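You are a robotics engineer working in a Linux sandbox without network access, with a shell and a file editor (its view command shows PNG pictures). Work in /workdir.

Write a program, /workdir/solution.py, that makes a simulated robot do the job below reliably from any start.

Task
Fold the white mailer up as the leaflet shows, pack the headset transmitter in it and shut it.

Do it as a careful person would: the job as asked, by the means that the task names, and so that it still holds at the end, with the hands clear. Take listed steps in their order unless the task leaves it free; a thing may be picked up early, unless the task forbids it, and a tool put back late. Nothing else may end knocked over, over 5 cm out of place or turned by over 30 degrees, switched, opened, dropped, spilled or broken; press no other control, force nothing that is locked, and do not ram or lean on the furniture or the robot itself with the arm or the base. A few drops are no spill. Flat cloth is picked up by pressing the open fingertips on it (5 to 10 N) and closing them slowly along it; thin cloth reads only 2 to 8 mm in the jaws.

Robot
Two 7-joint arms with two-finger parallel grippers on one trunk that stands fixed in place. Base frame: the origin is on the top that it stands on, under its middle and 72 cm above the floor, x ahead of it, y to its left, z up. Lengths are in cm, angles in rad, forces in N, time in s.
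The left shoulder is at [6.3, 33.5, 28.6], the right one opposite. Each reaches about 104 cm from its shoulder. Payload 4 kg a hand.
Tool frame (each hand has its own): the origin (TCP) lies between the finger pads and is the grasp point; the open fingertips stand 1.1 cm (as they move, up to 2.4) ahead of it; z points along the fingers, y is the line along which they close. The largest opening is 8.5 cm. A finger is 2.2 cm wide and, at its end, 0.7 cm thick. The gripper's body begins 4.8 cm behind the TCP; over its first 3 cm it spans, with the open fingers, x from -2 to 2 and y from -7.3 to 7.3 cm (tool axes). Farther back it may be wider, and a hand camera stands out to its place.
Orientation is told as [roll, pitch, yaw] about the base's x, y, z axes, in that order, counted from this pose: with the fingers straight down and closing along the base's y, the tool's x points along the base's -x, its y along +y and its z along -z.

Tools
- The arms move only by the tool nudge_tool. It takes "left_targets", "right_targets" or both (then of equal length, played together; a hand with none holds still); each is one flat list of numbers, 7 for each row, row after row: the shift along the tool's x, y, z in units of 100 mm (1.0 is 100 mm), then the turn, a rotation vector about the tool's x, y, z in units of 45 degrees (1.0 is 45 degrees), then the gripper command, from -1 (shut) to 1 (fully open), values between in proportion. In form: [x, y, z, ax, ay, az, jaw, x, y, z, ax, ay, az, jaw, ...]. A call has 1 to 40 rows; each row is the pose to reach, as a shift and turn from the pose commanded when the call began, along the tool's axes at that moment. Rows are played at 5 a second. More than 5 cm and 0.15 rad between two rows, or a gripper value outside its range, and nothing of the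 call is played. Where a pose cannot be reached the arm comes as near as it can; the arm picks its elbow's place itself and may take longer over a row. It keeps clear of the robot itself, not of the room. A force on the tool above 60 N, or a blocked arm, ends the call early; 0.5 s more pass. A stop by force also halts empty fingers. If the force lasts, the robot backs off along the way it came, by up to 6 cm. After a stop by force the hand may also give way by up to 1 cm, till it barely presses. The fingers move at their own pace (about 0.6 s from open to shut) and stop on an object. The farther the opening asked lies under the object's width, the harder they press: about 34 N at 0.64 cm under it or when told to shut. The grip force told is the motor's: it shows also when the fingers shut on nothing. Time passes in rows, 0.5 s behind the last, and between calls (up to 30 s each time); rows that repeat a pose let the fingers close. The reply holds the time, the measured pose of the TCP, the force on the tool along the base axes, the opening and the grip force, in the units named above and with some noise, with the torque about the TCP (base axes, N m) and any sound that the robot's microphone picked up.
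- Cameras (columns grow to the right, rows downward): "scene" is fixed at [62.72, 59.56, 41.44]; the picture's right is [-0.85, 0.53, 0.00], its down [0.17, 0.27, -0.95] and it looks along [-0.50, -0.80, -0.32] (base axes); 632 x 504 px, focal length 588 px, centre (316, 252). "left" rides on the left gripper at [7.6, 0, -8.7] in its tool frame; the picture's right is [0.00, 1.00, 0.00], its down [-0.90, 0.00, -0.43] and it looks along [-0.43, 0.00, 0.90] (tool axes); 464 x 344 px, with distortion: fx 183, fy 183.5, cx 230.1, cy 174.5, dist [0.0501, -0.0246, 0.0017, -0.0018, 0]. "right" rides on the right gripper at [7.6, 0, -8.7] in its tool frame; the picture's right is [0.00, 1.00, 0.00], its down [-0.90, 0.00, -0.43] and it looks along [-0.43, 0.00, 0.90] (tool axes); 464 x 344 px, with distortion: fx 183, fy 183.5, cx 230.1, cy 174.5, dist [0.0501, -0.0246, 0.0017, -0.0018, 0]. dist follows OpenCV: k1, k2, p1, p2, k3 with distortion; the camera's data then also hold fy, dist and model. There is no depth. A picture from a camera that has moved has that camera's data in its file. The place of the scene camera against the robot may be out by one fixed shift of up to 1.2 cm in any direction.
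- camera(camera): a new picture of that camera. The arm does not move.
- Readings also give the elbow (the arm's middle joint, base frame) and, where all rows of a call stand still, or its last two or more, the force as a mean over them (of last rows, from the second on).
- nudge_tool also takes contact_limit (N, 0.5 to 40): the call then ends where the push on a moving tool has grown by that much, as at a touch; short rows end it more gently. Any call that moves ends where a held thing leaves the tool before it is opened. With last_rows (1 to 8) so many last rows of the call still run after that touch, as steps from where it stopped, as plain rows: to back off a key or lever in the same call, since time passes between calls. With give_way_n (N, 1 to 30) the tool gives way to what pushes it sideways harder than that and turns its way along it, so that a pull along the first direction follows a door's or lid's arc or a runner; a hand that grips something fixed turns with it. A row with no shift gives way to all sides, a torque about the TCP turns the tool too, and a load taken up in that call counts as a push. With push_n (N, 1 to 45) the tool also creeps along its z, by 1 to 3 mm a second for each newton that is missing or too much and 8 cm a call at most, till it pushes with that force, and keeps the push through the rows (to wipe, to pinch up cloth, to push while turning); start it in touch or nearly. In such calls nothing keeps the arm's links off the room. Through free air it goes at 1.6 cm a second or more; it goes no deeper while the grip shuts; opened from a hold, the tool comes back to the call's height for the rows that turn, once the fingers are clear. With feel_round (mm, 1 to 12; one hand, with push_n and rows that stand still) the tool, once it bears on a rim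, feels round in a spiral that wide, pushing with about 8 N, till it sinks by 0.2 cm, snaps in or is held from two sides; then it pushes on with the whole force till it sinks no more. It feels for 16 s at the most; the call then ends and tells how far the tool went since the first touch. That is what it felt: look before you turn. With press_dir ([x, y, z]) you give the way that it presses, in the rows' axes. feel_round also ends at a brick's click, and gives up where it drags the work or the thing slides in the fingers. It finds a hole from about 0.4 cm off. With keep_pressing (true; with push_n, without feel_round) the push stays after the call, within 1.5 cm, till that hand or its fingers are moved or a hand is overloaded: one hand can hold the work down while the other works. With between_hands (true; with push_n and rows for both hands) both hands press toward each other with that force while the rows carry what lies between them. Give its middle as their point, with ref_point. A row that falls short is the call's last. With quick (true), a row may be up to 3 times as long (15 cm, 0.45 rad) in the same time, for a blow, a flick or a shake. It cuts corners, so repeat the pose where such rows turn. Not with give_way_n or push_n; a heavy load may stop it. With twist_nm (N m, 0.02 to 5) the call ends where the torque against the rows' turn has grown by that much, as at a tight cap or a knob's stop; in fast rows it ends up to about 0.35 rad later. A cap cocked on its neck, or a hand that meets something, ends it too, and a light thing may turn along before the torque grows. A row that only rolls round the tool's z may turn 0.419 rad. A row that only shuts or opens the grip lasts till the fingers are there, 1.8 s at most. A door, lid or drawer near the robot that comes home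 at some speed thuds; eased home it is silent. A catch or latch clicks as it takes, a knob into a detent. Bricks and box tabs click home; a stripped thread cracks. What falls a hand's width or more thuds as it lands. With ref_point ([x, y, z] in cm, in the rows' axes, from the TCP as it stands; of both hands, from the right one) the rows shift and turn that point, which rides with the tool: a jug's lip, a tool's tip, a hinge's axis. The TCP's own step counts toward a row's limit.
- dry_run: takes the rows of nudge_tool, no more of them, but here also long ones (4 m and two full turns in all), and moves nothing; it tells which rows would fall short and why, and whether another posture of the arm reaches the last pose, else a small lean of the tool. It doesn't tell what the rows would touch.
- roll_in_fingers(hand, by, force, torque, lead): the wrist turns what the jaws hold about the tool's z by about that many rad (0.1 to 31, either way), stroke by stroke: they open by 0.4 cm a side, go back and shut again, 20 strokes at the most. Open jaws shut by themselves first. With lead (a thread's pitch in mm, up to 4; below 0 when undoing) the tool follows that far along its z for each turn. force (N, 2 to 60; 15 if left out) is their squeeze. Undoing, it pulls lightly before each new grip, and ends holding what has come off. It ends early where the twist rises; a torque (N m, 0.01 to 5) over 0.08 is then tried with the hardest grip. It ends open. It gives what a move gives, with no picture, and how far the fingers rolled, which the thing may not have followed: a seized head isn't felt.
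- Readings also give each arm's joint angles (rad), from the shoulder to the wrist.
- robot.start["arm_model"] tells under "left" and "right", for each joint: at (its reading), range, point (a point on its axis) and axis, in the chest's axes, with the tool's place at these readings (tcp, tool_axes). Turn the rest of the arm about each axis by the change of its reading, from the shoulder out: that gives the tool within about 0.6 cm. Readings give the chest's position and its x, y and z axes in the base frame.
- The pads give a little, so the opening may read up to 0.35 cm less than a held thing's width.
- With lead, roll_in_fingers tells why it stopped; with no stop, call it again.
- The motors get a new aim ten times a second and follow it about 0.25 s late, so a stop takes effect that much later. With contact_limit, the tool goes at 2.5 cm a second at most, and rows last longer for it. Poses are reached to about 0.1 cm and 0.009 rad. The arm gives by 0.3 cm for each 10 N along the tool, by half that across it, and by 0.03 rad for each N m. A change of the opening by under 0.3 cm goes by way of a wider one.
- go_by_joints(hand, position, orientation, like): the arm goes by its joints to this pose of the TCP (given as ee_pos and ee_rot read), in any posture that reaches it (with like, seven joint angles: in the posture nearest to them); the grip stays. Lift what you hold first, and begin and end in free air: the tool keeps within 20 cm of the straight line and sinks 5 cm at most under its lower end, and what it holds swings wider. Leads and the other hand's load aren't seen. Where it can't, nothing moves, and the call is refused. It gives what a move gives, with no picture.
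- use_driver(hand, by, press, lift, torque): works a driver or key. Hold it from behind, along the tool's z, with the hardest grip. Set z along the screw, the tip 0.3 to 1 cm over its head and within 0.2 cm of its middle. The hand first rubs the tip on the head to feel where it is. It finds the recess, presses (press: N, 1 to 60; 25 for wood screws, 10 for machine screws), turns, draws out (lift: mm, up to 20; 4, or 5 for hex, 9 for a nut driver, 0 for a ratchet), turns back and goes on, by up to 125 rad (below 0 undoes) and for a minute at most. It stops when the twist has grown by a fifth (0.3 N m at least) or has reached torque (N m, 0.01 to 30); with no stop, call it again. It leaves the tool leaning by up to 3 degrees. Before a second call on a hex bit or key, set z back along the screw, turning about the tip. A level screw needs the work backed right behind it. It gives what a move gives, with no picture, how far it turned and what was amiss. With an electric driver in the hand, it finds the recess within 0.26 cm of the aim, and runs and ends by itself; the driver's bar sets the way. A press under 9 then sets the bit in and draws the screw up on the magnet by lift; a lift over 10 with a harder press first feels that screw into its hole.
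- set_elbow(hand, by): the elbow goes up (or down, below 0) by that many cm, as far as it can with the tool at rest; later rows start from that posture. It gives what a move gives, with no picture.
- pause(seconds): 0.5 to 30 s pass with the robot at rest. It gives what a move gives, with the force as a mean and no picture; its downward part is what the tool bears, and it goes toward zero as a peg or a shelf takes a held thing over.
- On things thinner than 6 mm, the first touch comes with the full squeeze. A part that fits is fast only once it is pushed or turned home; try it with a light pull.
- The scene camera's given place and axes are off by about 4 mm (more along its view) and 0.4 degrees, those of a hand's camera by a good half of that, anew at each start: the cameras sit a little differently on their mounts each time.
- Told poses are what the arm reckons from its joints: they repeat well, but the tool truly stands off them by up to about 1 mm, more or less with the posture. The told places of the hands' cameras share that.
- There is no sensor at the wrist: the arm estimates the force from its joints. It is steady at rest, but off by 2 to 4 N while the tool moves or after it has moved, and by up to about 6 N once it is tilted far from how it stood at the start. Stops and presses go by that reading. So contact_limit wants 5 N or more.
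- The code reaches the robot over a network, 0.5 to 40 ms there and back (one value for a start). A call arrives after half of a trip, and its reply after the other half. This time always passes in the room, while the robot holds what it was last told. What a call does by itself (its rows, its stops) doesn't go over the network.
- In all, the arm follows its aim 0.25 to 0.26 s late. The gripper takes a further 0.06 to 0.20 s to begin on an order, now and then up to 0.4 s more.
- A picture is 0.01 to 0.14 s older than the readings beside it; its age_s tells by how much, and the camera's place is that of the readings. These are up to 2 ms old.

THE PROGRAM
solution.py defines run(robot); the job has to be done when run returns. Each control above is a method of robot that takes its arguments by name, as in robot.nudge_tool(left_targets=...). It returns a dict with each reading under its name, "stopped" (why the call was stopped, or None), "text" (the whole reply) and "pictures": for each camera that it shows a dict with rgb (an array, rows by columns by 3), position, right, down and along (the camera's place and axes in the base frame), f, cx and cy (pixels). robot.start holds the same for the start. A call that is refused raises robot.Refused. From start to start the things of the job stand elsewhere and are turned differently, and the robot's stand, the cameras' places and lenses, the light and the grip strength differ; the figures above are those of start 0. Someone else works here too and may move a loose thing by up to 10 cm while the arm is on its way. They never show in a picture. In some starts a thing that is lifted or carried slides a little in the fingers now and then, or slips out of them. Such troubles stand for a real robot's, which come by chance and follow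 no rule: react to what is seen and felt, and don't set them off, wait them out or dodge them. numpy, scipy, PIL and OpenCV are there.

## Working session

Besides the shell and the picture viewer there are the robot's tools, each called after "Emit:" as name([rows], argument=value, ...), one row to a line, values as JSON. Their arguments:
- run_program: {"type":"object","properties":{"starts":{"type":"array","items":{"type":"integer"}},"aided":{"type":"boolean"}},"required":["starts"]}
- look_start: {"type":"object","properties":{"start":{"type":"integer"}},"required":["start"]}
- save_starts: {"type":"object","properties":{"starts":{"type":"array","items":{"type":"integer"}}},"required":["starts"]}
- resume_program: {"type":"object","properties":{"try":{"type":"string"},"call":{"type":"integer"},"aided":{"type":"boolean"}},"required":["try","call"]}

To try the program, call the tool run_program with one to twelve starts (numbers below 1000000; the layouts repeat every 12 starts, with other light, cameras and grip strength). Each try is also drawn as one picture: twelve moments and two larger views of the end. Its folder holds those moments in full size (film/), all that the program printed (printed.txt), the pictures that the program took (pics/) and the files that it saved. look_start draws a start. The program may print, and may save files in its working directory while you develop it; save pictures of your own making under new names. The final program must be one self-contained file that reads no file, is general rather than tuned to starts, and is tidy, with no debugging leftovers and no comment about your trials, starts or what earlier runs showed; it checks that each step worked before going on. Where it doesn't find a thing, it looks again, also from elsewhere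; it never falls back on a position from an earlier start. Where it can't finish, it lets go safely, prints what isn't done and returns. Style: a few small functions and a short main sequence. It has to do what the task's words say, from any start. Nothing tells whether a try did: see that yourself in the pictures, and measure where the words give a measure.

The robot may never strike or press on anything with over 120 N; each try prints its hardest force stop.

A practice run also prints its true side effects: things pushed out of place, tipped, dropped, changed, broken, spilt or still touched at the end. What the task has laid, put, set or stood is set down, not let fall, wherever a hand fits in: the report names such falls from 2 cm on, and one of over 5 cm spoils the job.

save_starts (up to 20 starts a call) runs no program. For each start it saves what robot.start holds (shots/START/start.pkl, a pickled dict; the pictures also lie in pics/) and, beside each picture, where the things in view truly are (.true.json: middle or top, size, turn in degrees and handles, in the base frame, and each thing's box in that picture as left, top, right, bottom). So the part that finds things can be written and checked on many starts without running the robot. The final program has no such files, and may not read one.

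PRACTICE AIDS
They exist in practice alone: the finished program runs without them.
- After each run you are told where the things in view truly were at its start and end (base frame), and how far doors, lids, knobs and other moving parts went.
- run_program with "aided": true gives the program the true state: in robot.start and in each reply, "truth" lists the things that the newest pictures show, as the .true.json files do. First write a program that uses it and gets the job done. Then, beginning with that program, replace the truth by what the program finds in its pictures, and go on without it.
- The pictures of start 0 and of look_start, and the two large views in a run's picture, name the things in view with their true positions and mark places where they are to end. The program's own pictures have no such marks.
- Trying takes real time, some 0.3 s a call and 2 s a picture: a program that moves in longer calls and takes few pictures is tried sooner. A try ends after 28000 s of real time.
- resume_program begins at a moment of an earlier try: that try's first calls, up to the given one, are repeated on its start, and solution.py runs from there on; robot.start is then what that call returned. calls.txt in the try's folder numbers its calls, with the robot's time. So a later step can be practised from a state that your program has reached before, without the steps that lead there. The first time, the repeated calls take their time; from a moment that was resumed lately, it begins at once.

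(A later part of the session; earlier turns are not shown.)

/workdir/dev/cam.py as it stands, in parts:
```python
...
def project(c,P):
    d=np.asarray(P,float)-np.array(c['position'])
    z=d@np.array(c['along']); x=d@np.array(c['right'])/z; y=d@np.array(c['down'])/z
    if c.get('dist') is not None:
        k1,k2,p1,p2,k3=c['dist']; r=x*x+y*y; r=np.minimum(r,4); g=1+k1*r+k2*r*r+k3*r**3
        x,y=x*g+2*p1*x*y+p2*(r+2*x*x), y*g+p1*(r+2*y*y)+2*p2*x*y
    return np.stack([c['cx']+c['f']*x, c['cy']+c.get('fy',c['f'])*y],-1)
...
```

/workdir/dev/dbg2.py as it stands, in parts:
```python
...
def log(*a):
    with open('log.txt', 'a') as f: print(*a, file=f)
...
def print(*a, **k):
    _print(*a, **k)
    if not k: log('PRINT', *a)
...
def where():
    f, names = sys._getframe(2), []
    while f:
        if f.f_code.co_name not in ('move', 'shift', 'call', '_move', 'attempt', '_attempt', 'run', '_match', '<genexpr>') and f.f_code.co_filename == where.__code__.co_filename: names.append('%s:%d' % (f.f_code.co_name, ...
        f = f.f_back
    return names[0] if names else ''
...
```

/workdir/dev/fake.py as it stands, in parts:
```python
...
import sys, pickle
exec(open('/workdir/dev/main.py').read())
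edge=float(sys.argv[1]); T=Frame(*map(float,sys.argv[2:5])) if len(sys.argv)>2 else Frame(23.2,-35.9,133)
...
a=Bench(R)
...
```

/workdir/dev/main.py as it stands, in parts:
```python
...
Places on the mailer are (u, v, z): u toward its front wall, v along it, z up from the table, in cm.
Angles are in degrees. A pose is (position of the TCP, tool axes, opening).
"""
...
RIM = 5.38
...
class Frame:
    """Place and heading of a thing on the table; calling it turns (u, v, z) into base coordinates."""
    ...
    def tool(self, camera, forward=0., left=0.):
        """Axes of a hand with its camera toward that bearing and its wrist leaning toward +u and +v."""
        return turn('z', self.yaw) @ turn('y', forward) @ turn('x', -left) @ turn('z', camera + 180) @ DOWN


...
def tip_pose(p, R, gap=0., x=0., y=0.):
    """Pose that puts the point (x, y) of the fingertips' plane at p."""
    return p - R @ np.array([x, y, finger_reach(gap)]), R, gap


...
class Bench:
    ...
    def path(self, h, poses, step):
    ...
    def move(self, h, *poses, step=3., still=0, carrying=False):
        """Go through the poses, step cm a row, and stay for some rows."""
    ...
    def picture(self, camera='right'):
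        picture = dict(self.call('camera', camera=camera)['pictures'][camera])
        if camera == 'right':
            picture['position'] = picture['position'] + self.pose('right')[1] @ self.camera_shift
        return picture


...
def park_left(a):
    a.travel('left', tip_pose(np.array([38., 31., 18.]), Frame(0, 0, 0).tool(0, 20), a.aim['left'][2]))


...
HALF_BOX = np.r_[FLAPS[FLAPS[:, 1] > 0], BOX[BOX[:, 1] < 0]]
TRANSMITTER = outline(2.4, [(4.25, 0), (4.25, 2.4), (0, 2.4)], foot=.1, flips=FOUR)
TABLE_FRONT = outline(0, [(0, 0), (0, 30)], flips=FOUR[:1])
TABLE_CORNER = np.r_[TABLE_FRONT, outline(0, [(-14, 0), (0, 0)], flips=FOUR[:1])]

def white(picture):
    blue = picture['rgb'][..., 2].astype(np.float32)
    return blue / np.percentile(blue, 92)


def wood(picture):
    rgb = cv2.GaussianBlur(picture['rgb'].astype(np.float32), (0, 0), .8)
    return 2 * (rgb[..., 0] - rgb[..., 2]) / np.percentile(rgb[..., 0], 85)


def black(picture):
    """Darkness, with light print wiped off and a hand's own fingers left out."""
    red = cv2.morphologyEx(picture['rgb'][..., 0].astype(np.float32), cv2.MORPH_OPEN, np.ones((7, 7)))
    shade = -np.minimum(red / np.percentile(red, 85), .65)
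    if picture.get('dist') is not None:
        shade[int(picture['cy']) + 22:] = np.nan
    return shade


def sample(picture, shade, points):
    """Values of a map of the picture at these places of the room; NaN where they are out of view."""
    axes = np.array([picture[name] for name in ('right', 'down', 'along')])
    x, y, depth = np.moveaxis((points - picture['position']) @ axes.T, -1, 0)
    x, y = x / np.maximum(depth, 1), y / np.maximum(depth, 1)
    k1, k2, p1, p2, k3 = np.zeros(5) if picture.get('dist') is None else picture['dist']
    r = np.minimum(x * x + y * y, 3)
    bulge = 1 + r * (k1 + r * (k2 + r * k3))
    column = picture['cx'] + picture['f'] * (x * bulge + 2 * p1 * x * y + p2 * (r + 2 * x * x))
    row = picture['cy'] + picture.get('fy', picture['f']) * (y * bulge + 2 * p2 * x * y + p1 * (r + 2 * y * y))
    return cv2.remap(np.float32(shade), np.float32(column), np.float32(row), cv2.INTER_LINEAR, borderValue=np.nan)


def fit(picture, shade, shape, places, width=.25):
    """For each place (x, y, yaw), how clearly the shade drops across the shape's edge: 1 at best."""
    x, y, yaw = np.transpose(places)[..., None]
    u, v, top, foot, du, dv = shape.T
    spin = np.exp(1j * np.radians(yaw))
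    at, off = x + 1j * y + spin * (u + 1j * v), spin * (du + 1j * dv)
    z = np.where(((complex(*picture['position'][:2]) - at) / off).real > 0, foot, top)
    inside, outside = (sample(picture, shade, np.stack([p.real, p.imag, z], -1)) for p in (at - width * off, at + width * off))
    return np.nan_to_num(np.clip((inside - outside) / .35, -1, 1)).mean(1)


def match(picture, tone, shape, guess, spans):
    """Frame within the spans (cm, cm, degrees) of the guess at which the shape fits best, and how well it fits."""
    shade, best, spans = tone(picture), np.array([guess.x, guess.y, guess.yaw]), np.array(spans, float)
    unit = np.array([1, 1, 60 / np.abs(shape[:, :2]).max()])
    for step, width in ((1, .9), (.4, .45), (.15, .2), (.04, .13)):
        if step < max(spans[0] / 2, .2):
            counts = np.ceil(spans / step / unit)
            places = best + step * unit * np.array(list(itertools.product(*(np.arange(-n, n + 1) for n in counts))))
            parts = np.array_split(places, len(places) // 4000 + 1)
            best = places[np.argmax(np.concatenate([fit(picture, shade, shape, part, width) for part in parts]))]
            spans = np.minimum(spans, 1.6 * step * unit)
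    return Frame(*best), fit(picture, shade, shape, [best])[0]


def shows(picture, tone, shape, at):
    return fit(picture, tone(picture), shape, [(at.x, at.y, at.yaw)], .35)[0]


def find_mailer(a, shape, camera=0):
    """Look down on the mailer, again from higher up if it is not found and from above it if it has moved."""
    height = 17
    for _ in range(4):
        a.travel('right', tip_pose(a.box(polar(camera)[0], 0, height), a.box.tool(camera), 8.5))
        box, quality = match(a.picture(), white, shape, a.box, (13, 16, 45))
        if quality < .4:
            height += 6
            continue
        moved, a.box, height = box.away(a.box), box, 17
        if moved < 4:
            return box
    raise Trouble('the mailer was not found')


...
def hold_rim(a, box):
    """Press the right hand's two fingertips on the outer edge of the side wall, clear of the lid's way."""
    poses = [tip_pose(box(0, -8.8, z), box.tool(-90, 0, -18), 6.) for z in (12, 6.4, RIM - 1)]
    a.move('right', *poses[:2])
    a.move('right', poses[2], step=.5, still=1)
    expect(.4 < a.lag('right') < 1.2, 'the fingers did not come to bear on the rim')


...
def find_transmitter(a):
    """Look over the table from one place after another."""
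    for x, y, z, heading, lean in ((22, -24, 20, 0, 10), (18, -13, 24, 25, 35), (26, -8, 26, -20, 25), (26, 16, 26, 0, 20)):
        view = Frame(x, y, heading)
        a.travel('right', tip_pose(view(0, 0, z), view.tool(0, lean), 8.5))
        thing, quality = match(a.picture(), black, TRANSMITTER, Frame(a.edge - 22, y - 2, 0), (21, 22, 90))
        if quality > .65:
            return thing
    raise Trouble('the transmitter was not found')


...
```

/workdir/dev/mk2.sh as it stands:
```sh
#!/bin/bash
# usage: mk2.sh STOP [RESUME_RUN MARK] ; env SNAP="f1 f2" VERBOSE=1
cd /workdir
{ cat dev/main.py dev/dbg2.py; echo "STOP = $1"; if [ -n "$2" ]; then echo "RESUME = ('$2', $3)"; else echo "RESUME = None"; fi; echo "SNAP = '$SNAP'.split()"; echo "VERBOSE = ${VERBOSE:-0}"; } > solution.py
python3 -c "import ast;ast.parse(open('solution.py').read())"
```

View /tmp/a.png

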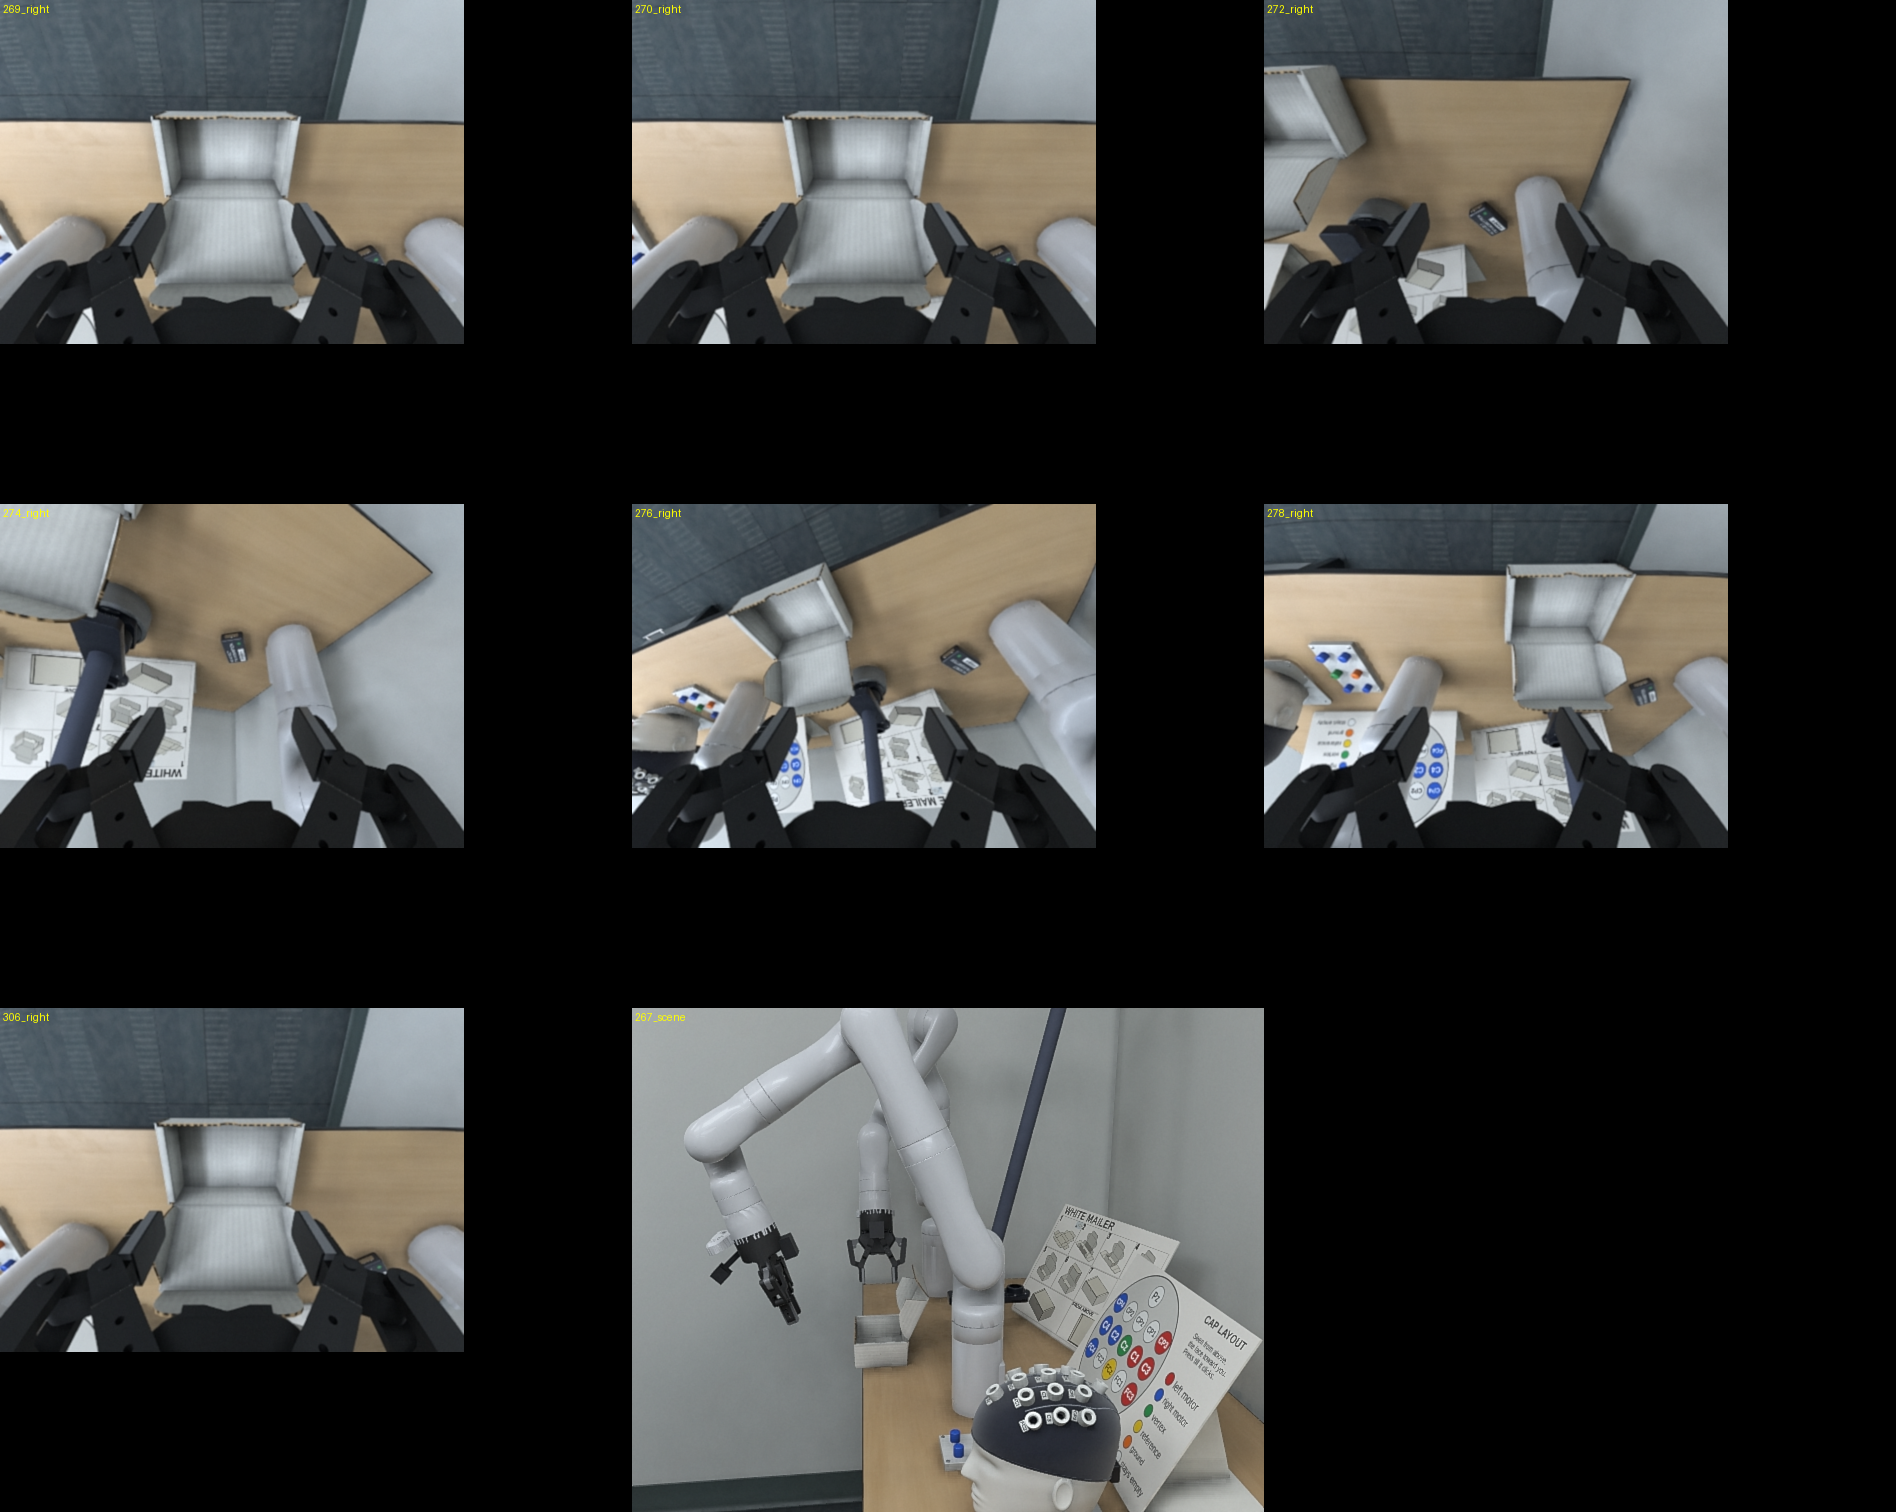

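```bash
cd /workdir && cat > dev/vset.py <<'E'
"""(picture, shape, truth, logged) from the logs of aided runs"""
import glob, re, sys, numpy as np
sys.path.insert(0,'/workdir/dev'); import cam
def cases(pattern):
    for d in sorted(glob.glob('/workdir/runs/'+pattern)):
        pics=sorted(glob.glob(d+'/pics/*_right.png'),key=lambda f:int(f.split('/')[-1].split('_')[0]))
        pics=[p for p in pics if not p.endswith('/000_right.png')]
        lines=[l for l in open(d+'/log.txt') if ' see ' in l or ' shows ' in l]
        if len(pics)!=len(lines): print('mismatch',d,len(pics),len(lines)); continue
        for p,l in zip(pics,lines):
            m=re.search(r'see (\w+) (\S+) (\S+) (\S+) q=(\S+) err (\S+) (\S+) (\S+)',l)
            if m:
                v=np.array(m.groups()[1:],float); yield p,m.group(1),v[:3]-v[4:],v[:4]
def load(p):
    c=cam.load(p)
    for k in ('position','right','down','along'): c[k]=np.array(c[k])
    return c
E
python3 - <<'E'
s=open('/workdir/dev/main.py').read()
def rep(a,b):
    global s
    assert s.count(a)==1,(s.count(a),a)
    s=s.replace(a,b)
i=s.index('def match('); j=s.index('def shows(')
s=s[:i]+'''def match(picture, tone, shape, guess, spans):
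    """Frame within the spans (cm, cm, degrees) of the guess at which the shape fits best, and how well it fits."""
    shade, best = tone(picture), np.array([[guess.x, guess.y, guess.yaw]])
    unit = np.array([1, 1, 60 / np.abs(shape[:, :2]).max()])
    spans = spans / unit
    for step, width, keep in ((1, .8, 80), (.4, .4, 20), (.15, .2, 2), (.04, .13, 1)):
        around = list(itertools.product(*(np.arange(-n, n + 1) for n in np.round(spans / step))))
        places = (best[:, None] + step * unit * around).reshape(-1, 3)
        scores = [fit(picture, shade, shape, part, width) for part in np.array_split(places, len(places) // 2000 + 1)]
        best, spans = places[np.argsort(-np.concatenate(scores))[:keep]], np.minimum(spans, step)
    return Frame(*best[0]), fit(picture, shade, shape, best)[0]


'''+s[j:]
rep("""    z = np.where(((complex(*picture['position'][:2]) - at) / off).real > 0, foot, top)
    inside, outside = (sample(picture, shade, np.stack([p.real, p.imag, z], -1)) for p in (at - width * off, at + width * off))
""","""    view = complex(*picture['position'][:2]) - at
    z = np.where((view / off).real > 0, foot, top)
    off = off * width * np.hypot(np.abs(view), picture['position'][2] - z) / 28
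    inside, outside = (sample(picture, shade, np.stack([p.real, p.imag, z], -1)) for p in (at - off, at + off))
""")
open('/workdir/dev/main.py','w').write(s)
E
cat > dev/vtest.py <<'E'
import sys,time; exec(open('/workdir/dev/main.py').read()); exec(open('/workdir/dev/vset.py').read())
if len(sys.argv)>3: exec(sys.argv[3])
names=sys.argv[2].split(','); rng=np.random.default_rng(0)
for p,n,t,old in cases(sys.argv[1]):
    if n not in names: continue
    c=load(p); t0=time.time()
    if n=='TRANSMITTER': f,q=match(c,black,TRANSMITTER,Frame(*(t[:2]+rng.uniform(-9,9,2)),0),(21,22,90))
    else: f,q=match(c,white,globals()[n],Frame(*(t+rng.uniform(-1,1,3)*[3,3,5])),(13,16,45))
    print(p[14:-10].replace('/pics/',' '),n,'cam %.0f %.0f %.0f'%tuple(c['position']-[*t[:2],0]),'q=%.2f (%.2f) err %.2f %.2f %.1f'%(q,old[3],f.x-t[0],f.y-t[1],(f.yaw-t[2]+90)%180-90),'%.1fs'%(time.time()-t0))
E
python3 dev/vtest.py '029*' BOX,HALF_BOX,TRANSMITTER
```

```text
029_start1 146 HALF_BOX cam 9 0 27 q=0.86 (0.81) err -0.03 -0.02 -0.7 0.9s
029_start1 186 BOX cam 9 0 27 q=0.80 (0.75) err -0.07 -0.03 0.1 0.4s
029_start1 193 BOX cam 8 0 27 q=0.80 (0.19) err -0.11 0.06 -0.2 0.5s
029_start1 195 BOX cam 9 0 33 q=0.71 (0.26) err -0.11 0.03 0.0 0.4s
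029_start1 197 BOX cam 8 0 39 q=0.57 (0.32) err -0.06 0.01 0.1 0.4s
029_start1 199 BOX cam 8 0 45 q=0.33 (0.31) err -1.89 0.03 0.4 0.4s
029_start1 209 BOX cam 8 0 27 q=0.78 (0.18) err -0.11 0.08 -0.1 0.4s
029_start1 211 BOX cam 8 0 33 q=0.71 (0.25) err -0.12 -0.04 0.0 0.5s
029_start1 213 BOX cam 8 0 39 q=0.58 (0.27) err -0.11 0.00 0.3 0.4s
029_start1 215 BOX cam 8 0 45 q=0.33 (0.14) err 2.73 0.04 -0.1 0.5s
029_start1 225 BOX cam 8 0 27 q=0.80 (0.18) err -0.12 0.03 -0.1 0.5s
029_start1 227 BOX cam 8 0 33 q=0.72 (0.25) err -0.13 0.00 -0.1 0.6s
029_start1 229 BOX cam 8 0 39 q=0.58 (0.24) err -0.09 -0.02 -0.0 0.5s
029_start1 231 BOX cam 9 0 45 q=0.45 (0.14) err -0.04 -0.00 0.0 0.4s
029_start11 155 HALF_BOX cam 8 -0 27 q=0.85 (0.84) err -0.03 -0.24 -0.4 1.0s
029_start11 196 BOX cam 8 -0 27 q=0.75 (0.18) err -0.08 -0.30 0.4 0.5s
029_start11 198 BOX cam 8 -0 33 q=0.69 (0.41) err -0.11 -0.22 0.4 0.5s
029_start11 200 BOX cam 7 17 27 q=0.68 (0.38) err -0.07 -0.11 0.0 0.4s
029_start11 209 BOX cam 7 17 28 q=0.65 (0.37) err -0.03 -0.10 0.2 0.5s
029_start11 218 BOX cam 7 17 27 q=0.67 (0.38) err -0.03 -0.14 -0.1 0.5s
029_start4 155 HALF_BOX cam 8 -0 27 q=0.86 (0.85) err 0.11 0.13 -0.4 1.0s
029_start4 196 BOX cam 8 -0 27 q=0.80 (0.80) err 0.12 0.13 -0.1 0.5s
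029_start4 203 BOX cam 8 -0 27 q=0.79 (0.17) err 0.10 0.13 -0.2 0.5s
029_start4 205 BOX cam 8 -0 33 q=0.75 (0.33) err 0.02 0.07 -0.0 0.4s
029_start4 207 BOX cam 8 -0 39 q=0.35 (0.33) err 2.78 0.14 -0.0 0.5s
029_start4 209 BOX cam 8 -0 45 q=0.35 (0.31) err 0.85 0.17 -0.1 0.4s
029_start4 219 BOX cam 8 -0 27 q=0.81 (0.18) err 0.08 0.11 0.0 0.5s
029_start4 221 BOX cam 8 -0 33 q=0.72 (0.33) err 0.03 0.12 -0.3 0.5s
029_start4 223 BOX cam 8 -0 39 q=0.35 (0.31) err 2.75 0.12 0.1 0.4s
029_start4 225 BOX cam 8 -0 45 q=0.36 (0.32) err 0.85 0.18 -0.2 0.4s
029_start4 235 BOX cam 8 -0 27 q=0.75 (0.18) err 0.09 0.11 0.1 0.5s
029_start4 237 BOX cam 8 -0 33 q=0.39 (0.27) err 0.88 0.13 -0.3 0.4s
029_start4 239 BOX cam 8 -0 39 q=0.55 (0.33) err 0.03 0.12 -0.3 0.4s
029_start4 241 BOX cam 8 -0 45 q=0.41 (0.32) err 0.08 0.14 -0.3 0.4s
029_start7 153 HALF_BOX cam 8 0 27 q=0.89 (0.87) err -0.15 0.13 -0.1 0.8s
029_start7 193 BOX cam 8 -0 27 q=0.79 (0.74) err -0.13 0.11 0.1 0.4s
029_start7 200 BOX cam 8 -0 27 q=0.77 (0.73) err -0.17 0.13 0.0 0.4s
029_start7 217 BOX cam 8 0 27 q=0.81 (0.17) err -0.18 0.11 -0.1 0.4s
029_start7 219 BOX cam 8 -0 33 q=0.73 (0.37) err -0.21 0.13 -0.3 0.5s
029_start7 221 BOX cam 8 0 39 q=0.65 (0.39) err -0.20 0.14 -0.1 0.4s
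029_start7 223 BOX cam 8 0 45 q=0.55 (0.37) err -0.14 0.21 -0.6 0.4s
029_start7 232 BOX cam 8 -0 27 q=0.81 (0.75) err -0.19 0.10 -0.1 0.5s
029_start7 249 BOX cam 8 0 27 q=0.79 (0.41) err -0.18 0.10 -0.2 0.4s
029_start7 251 BOX cam 8 -6 27 q=0.76 (0.72) err -0.22 0.11 -0.1 0.4s
029_start7 253 BOX cam 8 0 27 q=0.80 (0.74) err -0.20 0.11 -0.0 0.4s
029_start7 269 BOX cam 8 -0 27 q=0.76 (0.72) err -0.18 0.10 -0.1 0.4s
029_start7 270 TRANSMITTER cam 32 28 27 q=0.36 (0.19) err 29.92 18.40 54.1 0.3s
029_start7 272 TRANSMITTER cam 31 -1 28 q=0.20 (0.18) err 22.08 -16.55 -37.0 0.3s
029_start7 274 TRANSMITTER cam 29 15 27 q=0.48 (0.39) err -0.30 -0.17 1.0 0.3s
029_start7 276 TRANSMITTER cam 37 11 32 q=0.44 (0.33) err 0.06 -0.19 -1.8 0.4s
029_start7 278 TRANSMITTER cam 37 39 33 q=0.47 (0.35) err -0.00 0.22 2.4 0.3s
029_start7 287 BOX cam 8 -0 27 q=0.80 (0.77) err -0.16 0.08 0.1 0.5s
029_start7 288 TRANSMITTER cam 32 28 27 q=0.01 (0.22) err 19.83 13.64 53.2 0.3s
029_start7 291 TRANSMITTER cam 31 -1 28 q=0.26 (0.18) err 23.23 -16.46 -37.6 0.3s
029_start7 293 TRANSMITTER cam 29 15 28 q=0.48 (0.38) err -0.21 -0.09 2.1 0.3s
029_start7 295 TRANSMITTER cam 37 11 32 q=0.47 (0.34) err -0.02 -0.16 -0.6 0.3s
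029_start7 297 TRANSMITTER cam 37 39 33 q=0.45 (0.36) err -0.05 0.17 0.8 0.3s
029_start7 306 BOX cam 8 -0 27 q=0.80 (0.47) err -0.18 0.11 0.2 0.5s
029_start7 308 BOX cam 8 -6 27 q=0.76 (0.43) err -0.20 0.04 0.3 0.5s
```

```bash
cd /workdir && cat > /tmp/ov.py <<'E'
import sys; exec(open('/workdir/dev/main.py').read()); exec(open('/workdir/dev/vset.py').read())
import json
out=[]
for p,t in (('runs/029_start7/pics/274_right.png',(-.4,-22.9,37)),('runs/029_start7/pics/276_right.png',(-.4,-22.9,37)),('runs/029_start7/pics/272_right.png',(-.4,-22.9,37)),('runs/029_start1/pics/001_right.png',(17.5,-33.5,-142)),('runs/029_start4/pics/001_right.png',(21.3,-31.1,177))):
    c=load(p); F=Frame(*t); S=5
    q=cam.project(c,F(0,0,1)).astype(int); l,tp=max(q[0]-30,0),max(q[1]-30,0)
    im=cv2.resize(c['rgb'][tp:tp+60,l:l+60],None,fx=S,fy=S,interpolation=cv2.INTER_CUBIC)
    sh=np.nan_to_num(black(c))[tp:tp+60,l:l+60]; sh=cv2.resize(np.uint8(-sh*380),None,fx=S,fy=S,interpolation=cv2.INTER_NEAREST); sh=np.dstack([sh]*3).copy()
    for z in (0,2.4):
        P=(cam.project(c,[F(u*4.25,v*2.4,z) for u,v in((1,1),(1,-1),(-1,-1),(-1,1))])-[l,tp]+.5)*S
        for i in (im,sh): cv2.polylines(i,[P.astype(np.int32)],True,(255,0,0) if z else (0,255,0),1)
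    out.append(np.vstack([im,sh]))
cv2.imwrite('/tmp/a.png',np.hstack(out)[:,:,::-1])
for t in json.load(open('/workdir/shots/7/pics/000_right.true.json')) if 0 else []: print(t)
E
python3 /tmp/ov.py; grep -rh -A12 '"headset transmitter"' shots/0/pics/*right.true.json | tr -d ' \n' | cut -c1-3000 | grep -o '{"name":"headsettransmitter[^}]*}' | head -1
```

```text
{"name":"headsettransmitter","centre":[23.2,-35.9,1.2],"size":[8.5,4.8,2.4],"yaw":133.0,"tilt":0,"foot_top_z":[0.0,2.4],"box":[244,-38,296,-6]}
```

View /tmp/a.png

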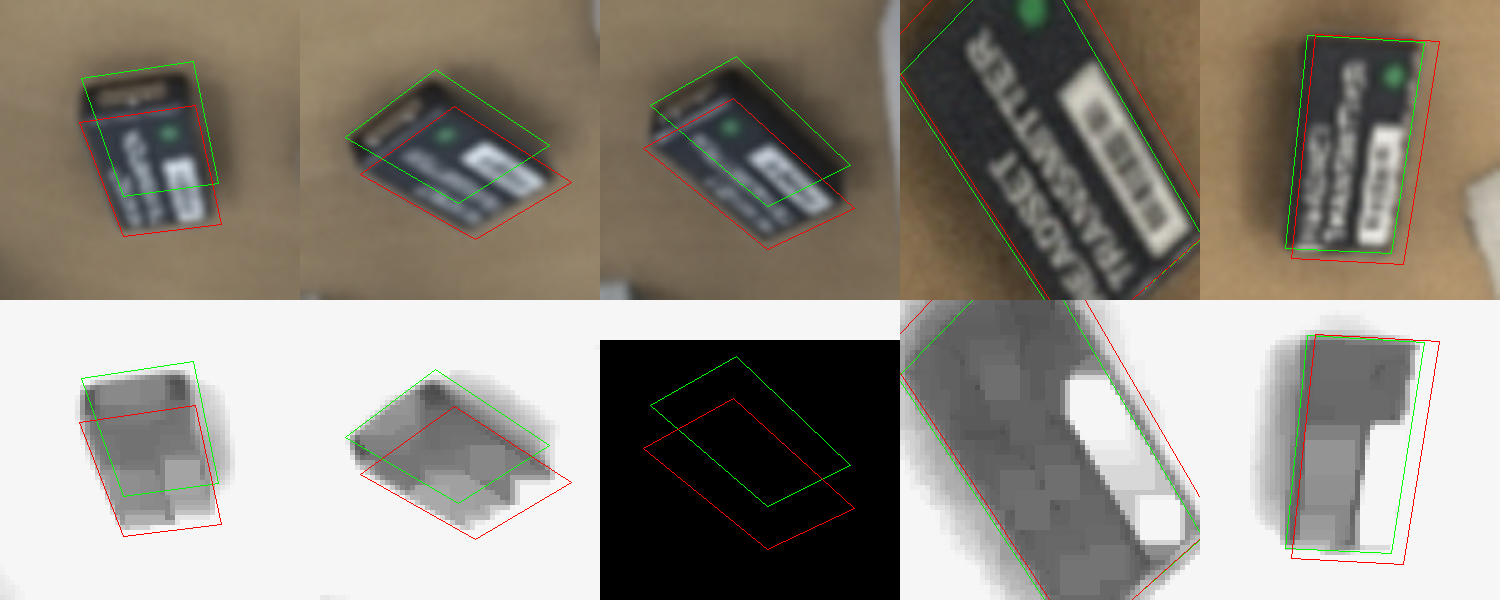

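```bash
cd /workdir && python3 - <<'E'
s=open('/workdir/dev/main.py').read()
i=s.index('def white('); j=s.index('def sample(')
s=s[:i]+'''def wood(picture):
    """How orange each pixel is, in light and shadow alike."""
    red, _, blue = np.moveaxis(cv2.GaussianBlur(picture['rgb'].astype(np.float32), (0, 0), .7), -1, 0)
    return 2 * np.clip((red - blue) / (red + blue + 30), 0, .25)


def white(picture):
    blue = picture['rgb'][..., 2].astype(np.float32)
    return blue / np.percentile(blue, 92) - wood(picture) / 2


def black(picture):
    """How dark and colourless each pixel is; the part of the picture that shows the hand's own fingers is left out."""
    red = cv2.morphologyEx(picture['rgb'][..., 0].astype(np.float32), cv2.MORPH_OPEN, np.ones((5, 5)))
    shade = -np.minimum(red / np.percentile(red, 85), .6) - wood(picture)
    shade[int(picture['cy']) + 22:] = np.nan
    return shade


'''+s[j:]
s=s.replace("""    k1, k2, p1, p2, k3 = np.zeros(5) if picture.get('dist') is None else picture['dist']
""","""    k1, k2, p1, p2, k3 = picture['dist']
""").replace("picture.get('fy', picture['f'])","picture['fy']")
open('/workdir/dev/main.py','w').write(s)
E
cat > dev/vsum.py <<'E'
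import sys,time; exec(open('/workdir/dev/main.py').read()); exec(open('/workdir/dev/vset.py').read())
if len(sys.argv)>3: exec(sys.argv[3])
names=sys.argv[2].split(','); rng=np.random.default_rng(0); G={}
for p,n,t,old in cases(sys.argv[1]):
    if n not in names: continue
    c=load(p); key=(n,p.split('/')[3],int(round(c['position'][2]/6)*6),'front' if c['along'][0]<0 else 'back')
    if len(G.get(key,[]))>=3: continue
    f,q=match(c,white,globals()[n],Frame(*(t+rng.uniform(-1,1,3)*[3,3,5])),(13,16,45))
    G.setdefault(key,[]).append((q,f.x-t[0],f.y-t[1],(f.yaw-t[2]+90)%180-90))
for k,v in sorted(G.items()):
    v=np.array(v); print(*k,len(v),'q %.2f-%.2f'%(v[:,0].min(),v[:,0].max()),'mean',v[:,1:].mean(0).round(2),'max',np.abs(v[:,1:]).max(0).round(2))
E
python3 dev/vtest.py '029*' TRANSMITTER; python3 dev/vsum.py '029*' BOX,HALF_BOX,BLANK,FLAPS
cat > /tmp/t2.py <<'E'
import sys,json,pickle; exec(open('/workdir/dev/main.py').read()); exec(open('/workdir/dev/vset.py').read())
for s in range(12):
    st=pickle.load(open(f'/workdir/shots/{s}/start.pkl','rb')); c=st['pictures']['right']
    f,q=match(c,wood,TABLE_CORNER,Frame(30,-45,0),(12,12,3)); print(s,'corner %.2f %.2f %.1f q=%.2f'%(f.x,f.y,f.yaw,q),end='  ')
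    import glob; T=None
    for j in glob.glob(f'/workdir/shots/{s}/**/*.true.json',recursive=True):
        J=json.load(open(j)); J=J if isinstance(J,list) else J.get('things',[])
        for t in J:
            if 'transmitter' in t['name']: T=t
    f,q=match(c,black,TRANSMITTER,Frame(12,-26,0),(21,22,90))
    print('T q=%.2f'%q, T and 'err %.2f %.2f %.1f'%(f.x-T['centre'][0],f.y-T['centre'][1],(f.yaw-T['yaw']+90)%180-90), T and cam.project(c,T['centre']).round())
E
python3 /tmp/t2.py
```

```text
029_start7 270 TRANSMITTER cam 32 28 27 q=0.04 (0.19) err 18.97 18.88 -5.1 0.5s
029_start7 272 TRANSMITTER cam 31 -1 28 q=0.34 (0.18) err 10.26 -22.03 -37.8 0.4s
029_start7 274 TRANSMITTER cam 29 15 27 q=0.78 (0.39) err -0.37 -0.14 -0.9 0.3s
029_start7 276 TRANSMITTER cam 37 11 32 q=0.72 (0.33) err 0.04 -0.09 -0.9 0.3s
029_start7 278 TRANSMITTER cam 37 39 33 q=0.67 (0.35) err 0.01 0.31 1.1 0.3s
029_start7 288 TRANSMITTER cam 32 28 27 q=0.16 (0.22) err 25.28 0.68 52.5 0.4s
029_start7 291 TRANSMITTER cam 31 -1 28 q=0.34 (0.18) err 21.66 -22.00 -37.0 0.4s
029_start7 293 TRANSMITTER cam 29 15 28 q=0.77 (0.38) err -0.24 -0.07 -0.9 0.3s
029_start7 295 TRANSMITTER cam 37 11 32 q=0.75 (0.34) err -0.04 -0.12 -0.9 0.4s
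029_start7 297 TRANSMITTER cam 37 39 33 q=0.67 (0.36) err -0.04 0.30 0.6 0.4s
BLANK 029_start1 24 back 1 q 0.91-0.91 mean [0.1  0.11 0.07] max [0.1  0.11 0.07]
BLANK 029_start1 24 front 3 q 0.86-0.91 mean [ 0.07 -0.01 -0.1 ] max [0.13 0.03 0.33]
BLANK 029_start11 24 back 1 q 0.93-0.93 mean [-0.32  0.11  0.51] max [0.32 0.11 0.51]
BLANK 029_start11 24 front 3 q 0.83-0.90 mean [ 0.12 -0.15  0.1 ] max [0.14 0.19 0.16]
BLANK 029_start4 24 back 1 q 0.91-0.91 mean [-0.27 -0.25 -0.07] max [0.27 0.25 0.07]
BLANK 029_start4 24 front 3 q 0.84-0.88 mean [0.18 0.22 0.07] max [0.22 0.27 0.12]
BLANK 029_start7 24 back 1 q 0.92-0.92 mean [-0.18 -0.13 -0.06] max [0.18 0.13 0.06]
BLANK 029_start7 24 front 3 q 0.90-0.94 mean [-0.02  0.16  0.19] max [0.05 0.2  0.22]
BOX 029_start1 24 front 3 q 0.87-0.89 mean [-0.11  0.02 -0.06] max [0.13 0.06 0.12]
BOX 029_start1 30 front 3 q 0.75-0.79 mean [-0.13 -0.03  0.17] max [0.15 0.06 0.31]
BOX 029_start1 36 front 3 q 0.65-0.67 mean [-0.08 -0.01 -0.03] max [0.1  0.06 0.17]
BOX 029_start1 42 front 3 q 0.48-0.52 mean [-0.07 -0.04  0.07] max [0.08 0.05 0.15]
BOX 029_start11 24 front 3 q 0.70-0.80 mean [-0.06 -0.22  0.24] max [0.07 0.31 0.41]
BOX 029_start11 30 front 2 q 0.68-0.70 mean [-0.05 -0.2   0.32] max [0.08 0.27 0.39]
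BOX 029_start4 24 front 3 q 0.87-0.87 mean [ 0.1   0.11 -0.09] max [0.11 0.13 0.22]
BOX 029_start4 30 front 3 q 0.76-0.80 mean [ 0.04  0.07 -0.06] max [0.05 0.11 0.49]
BOX 029_start4 36 front 3 q 0.64-0.64 mean [ 0.02  0.09 -0.02] max [0.03 0.12 0.09]
BOX 029_start4 42 front 3 q 0.47-0.48 mean [0.05 0.12 0.02] max [0.07 0.15 0.1 ]
BOX 029_start7 24 front 3 q 0.82-0.85 mean [-0.16  0.12 -0.11] max [0.2  0.14 0.27]
BOX 029_start7 30 front 1 q 0.76-0.76 mean [-0.21  0.15 -0.36] max [0.21 0.15 0.36]
BOX 029_start7 36 front 1 q 0.67-0.67 mean [-0.2   0.12 -0.16] max [0.2  0.12 0.16]
BOX 029_start7 42 front 1 q 0.55-0.55 mean [-0.13  0.2  -0.52] max [0.13 0.2  0.52]
FLAPS 029_start1 24 back 3 q 0.75-0.85 mean [0.1  0.13 0.04] max [0.11 0.14 0.06]
FLAPS 029_start1 24 front 2 q 0.84-0.86 mean [ 0.11  0.03 -0.06] max [0.14 0.05 0.25]
FLAPS 029_start11 24 back 3 q 0.77-0.89 mean [-0.36  0.1   0.46] max [0.38 0.13 0.52]
FLAPS 029_start11 24 front 2 q 0.87-0.90 mean [ 0.07 -0.19  0.35] max [0.07 0.19 0.46]
FLAPS 029_start4 24 back 3 q 0.76-0.85 mean [-0.28 -0.21 -0.05] max [0.29 0.23 0.13]
FLAPS 029_start4 24 front 2 q 0.85-0.86 mean [0.21 0.19 0.18] max [0.22 0.2  0.34]
FLAPS 029_start7 24 back 3 q 0.77-0.86 mean [-0.22 -0.16  0.08] max [0.24 0.17 0.23]
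FLAPS 029_start7 24 front 2 q 0.88-0.88 mean [-0.05  0.17  0.01] max [0.06 0.2  0.04]
HALF_BOX 029_start1 24 front 1 q 0.90-0.90 mean [-0.06  0.   -0.63] max [0.06 0.   0.63]
HALF_BOX 029_start11 24 front 1 q 0.87-0.87 mean [-0.02 -0.26 -0.49] max [0.02 0.26 0.49]
HALF_BOX 029_start4 24 front 1 q 0.88-0.88 mean [ 0.1   0.12 -0.24] max [0.1  0.12 0.24]
HALF_BOX 029_start7 24 front 1 q 0.91-0.91 mean [-0.14  0.1  -0.18] max [0.14 0.1  0.18]
0 corner 31.93 -47.55 -0.1 q=0.74  T q=0.25 err 2.66 20.24 -40.7 [279. -56.]
1 corner 31.95 -47.70 -0.4 q=0.87  T q=0.83 err 0.21 0.02 -1.9 [233.  38.]
2 corner 31.95 -48.04 -0.3 q=0.84  T q=1.00 err 0.01 0.00 -0.1 [240.  59.]
3 corner 31.70 -47.65 -0.2 q=0.76  T q=0.97 err -0.27 0.07 -0.2 [239. 105.]
4 corner 31.79 -48.20 -0.1 q=0.80  T q=0.85 err -0.04 -0.50 3.1 [266. 107.]
5 corner 31.83 -48.25 0.2 q=0.77  T q=0.81 err -0.05 -0.34 1.7 [268.  77.]
6 corner 31.79 -42.84 0.3 q=0.72  T q=0.93 err -0.08 -0.09 -0.4 [284.  51.]
7 corner 26.59 -42.98 -0.5 q=0.63  T q=0.45 err 29.52 -8.49 53.1 [283. -25.]
8 corner 31.63 -43.29 -0.1 q=0.89  T q=0.50 err 17.17 2.40 -12.2 [184. -39.]
9 corner 31.49 -48.34 -0.7 q=0.78  T q=1.00 err -0.53 -0.15 0.2 [241.  77.]
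10 corner 31.79 -48.13 0.2 q=0.74  T q=0.97 err -0.11 -0.31 0.8 [267.  99.]
11 corner 31.56 -47.79 -0.0 q=0.84  T q=0.92 err -0.25 -0.02 1.0 [263.  46.]
```

```bash
cd /workdir && python3 - <<'E'
s=open('/workdir/dev/main.py').read()
def rep(a,b):
    global s
    assert s.count(a)==1,(s.count(a),a)
    s=s.replace(a,b)
rep('''    """How orange each pixel is, in light and shadow alike."""
''','''    """How orange each pixel is."""
''')
rep("    return 2 * np.clip((red - blue) / (red + blue + 30), 0, .25)","    return np.clip(2.5 * (red - blue) / np.percentile(red, 85), 0, None)")
rep("return blue / np.percentile(blue, 92) - wood(picture) / 2","return blue / np.percentile(blue, 92) - np.minimum(wood(picture), .5) / 2")
rep("np.percentile(red, 85), .6) - wood(picture)","np.percentile(red, 85), .6) - np.minimum(wood(picture), .5)")
open('/workdir/dev/main.py','w').write(s)
E
python3 dev/vtest.py '029*' TRANSMITTER; python3 dev/vsum.py '029_start[47]*' BOX,FLAPS; python3 /tmp/t2.py
```

```text
029_start7 270 TRANSMITTER cam 32 28 27 q=0.06 (0.19) err 18.97 18.88 -5.1 0.3s
029_start7 272 TRANSMITTER cam 31 -1 28 q=0.33 (0.18) err 8.34 -9.60 55.5 0.3s
029_start7 274 TRANSMITTER cam 29 15 27 q=0.91 (0.39) err -0.31 0.04 -0.6 0.3s
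029_start7 276 TRANSMITTER cam 37 11 32 q=0.93 (0.33) err 0.02 0.12 -0.3 0.3s
029_start7 278 TRANSMITTER cam 37 39 33 q=0.72 (0.35) err 0.01 0.28 0.6 0.3s
029_start7 288 TRANSMITTER cam 32 28 27 q=0.15 (0.22) err 25.28 0.68 52.5 0.4s
029_start7 291 TRANSMITTER cam 31 -1 28 q=0.30 (0.18) err 8.38 -9.76 49.3 0.3s
029_start7 293 TRANSMITTER cam 29 15 28 q=0.88 (0.38) err -0.26 0.08 -0.2 0.4s
029_start7 295 TRANSMITTER cam 37 11 32 q=0.93 (0.34) err -0.05 0.09 -0.3 0.4s
029_start7 297 TRANSMITTER cam 37 39 33 q=0.72 (0.36) err -0.04 0.25 0.6 0.4s
BOX 029_start4 24 front 3 q 0.87-0.91 mean [ 0.1   0.11 -0.11] max [0.13 0.13 0.3 ]
BOX 029_start4 30 front 3 q 0.80-0.83 mean [ 0.04  0.08 -0.12] max [0.06 0.11 0.4 ]
BOX 029_start4 36 front 3 q 0.63-0.63 mean [ 0.02  0.1  -0.05] max [0.04 0.11 0.19]
BOX 029_start4 42 front 3 q 0.46-0.46 mean [0.03 0.1  0.03] max [0.05 0.12 0.08]
BOX 029_start7 24 front 3 q 0.84-0.87 mean [-0.14  0.09  0.05] max [0.18 0.1  0.15]
BOX 029_start7 30 front 1 q 0.81-0.81 mean [-0.21  0.07 -0.04] max [0.21 0.07 0.04]
BOX 029_start7 36 front 1 q 0.69-0.69 mean [-0.21  0.1  -0.27] max [0.21 0.1  0.27]
BOX 029_start7 42 front 1 q 0.54-0.54 mean [-0.13  0.15 -0.28] max [0.13 0.15 0.28]
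FLAPS 029_start4 24 back 3 q 0.76-0.85 mean [-0.27 -0.22 -0.07] max [0.29 0.23 0.14]
FLAPS 029_start4 24 front 2 q 0.84-0.85 mean [0.24 0.19 0.19] max [0.27 0.2  0.35]
FLAPS 029_start7 24 back 3 q 0.77-0.87 mean [-0.22 -0.14  0.09] max [0.23 0.17 0.2 ]
FLAPS 029_start7 24 front 2 q 0.87-0.88 mean [-0.04  0.16  0.02] max [0.06 0.19 0.03]
0 corner 31.83 -47.52 0.1 q=0.77  T q=0.31 err 11.17 -4.36 -35.7 [279. -56.]
1 corner 31.85 -47.46 0.1 q=1.00  T q=0.85 err 0.16 -0.03 -1.2 [233.  38.]
2 corner 31.78 -47.77 0.2 q=1.00  T q=1.00 err 0.09 -0.01 0.2 [240.  59.]
3 corner 31.53 -47.46 0.1 q=1.00  T q=0.97 err -0.16 0.15 0.2 [239. 105.]
4 corner 31.51 -48.02 -0.4 q=1.00  T q=0.92 err -0.21 -0.63 0.9 [266. 107.]
5 corner 31.62 -48.15 -0.2 q=1.00  T q=0.83 err -0.06 -0.34 1.6 [268.  77.]
6 corner 31.61 -42.77 -0.0 q=1.00  T q=1.00 err -0.11 0.01 0.0 [284.  51.]
7 corner 26.57 -42.81 -0.2 q=0.98  T q=0.51 err 14.53 -1.86 -42.5 [283. -25.]
8 corner 31.50 -43.17 0.3 q=0.93  T q=0.51 err 17.13 2.40 -12.1 [184. -39.]
9 corner 31.31 -48.11 -0.6 q=0.95  T q=1.00 err -0.58 -0.15 -0.2 [241.  77.]
10 corner 31.76 -48.04 0.3 q=1.00  T q=1.00 err -0.10 -0.28 0.3 [267.  99.]
11 corner 31.51 -47.58 0.3 q=1.00  T q=0.95 err -0.29 -0.02 0.6 [263.  46.]
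```

```bash
cd /workdir && python3 - <<'E'
s=open('/workdir/dev/main.py').read()
def rep(a,b):
    global s
    assert s.count(a)==1,(s.count(a),a)
    s=s.replace(a,b)
rep("""        if quality < .4:
            height += 6""","""        if quality < .52:
            height += 5""")
rep("np.array([38., 31., 18.])","np.array([43., 33., 18.])")
rep("""    poses = [tip_pose(box(0, -8.8, z), box.tool(-90, 0, -18), 6.) for z in (12, 6.4, RIM - 1)]
    a.move('right', *poses[:2])
    a.move('right', poses[2], step=.5, still=1)
""","""    *way, rim = (tip_pose(box(*p), box.tool(-90, 0, -18), 6.) for p in
                 ((4, -11, 17), (0, -9.5, 11), (0, -8.8, 6.4), (0, -8.8, RIM - 1)))
    a.move('right', *way)
    a.move('right', rim, step=.5, still=1)
""")
rep("if quality > .65:","if quality > .62:")
open('/workdir/dev/main.py','w').write(s)
E
python3 dev/fake.py 26.7 -0.4 -22.9 37 | tail -22 | awk '{print}' | head -12; dev/mk2.sh 12
```

```text
(6, 'seat_tabs:486', 'left') [28.   1.1 27.   2.5 58.4]
(6, 'seat_tabs:487', 'left') [27.8  1.1 26.7  2.5 58.4]
(6, 'seat_tabs:490', 'left') [27.8  1.1 26.8  2.5 58.4]
(6, 'seat_tabs:491', 'left') [28.   1.1 27.   2.5 58.4]
(6, 'seat_tabs:495', 'left') [28.7  1.3 26.7  2.4 58.2]
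(8, 'fold_wing:556', 'left') [25.8 12.5 15.4  2.3 47.6]
(8, 'fold_wing:557', 'left') [25.7 12.5 15.4  2.4 47.7]
(8, 'fold_wing:563', 'left') [25.7 12.4 15.4  2.3 47.7]
(9, 'crease_tuck:587', 'left') [32.3  1.4 15.2  2.2 46.9]
(10, 'pick_up:689', 'right') [25.2 37.1 11.   2.1 21.3]
(10, 'pick_up:690', 'right') [25.2 39.8 11.8  2.1 21.3]
(10, 'pick_up:692', 'right') [25.3 39.8 11.8  2.1 21.3]
```

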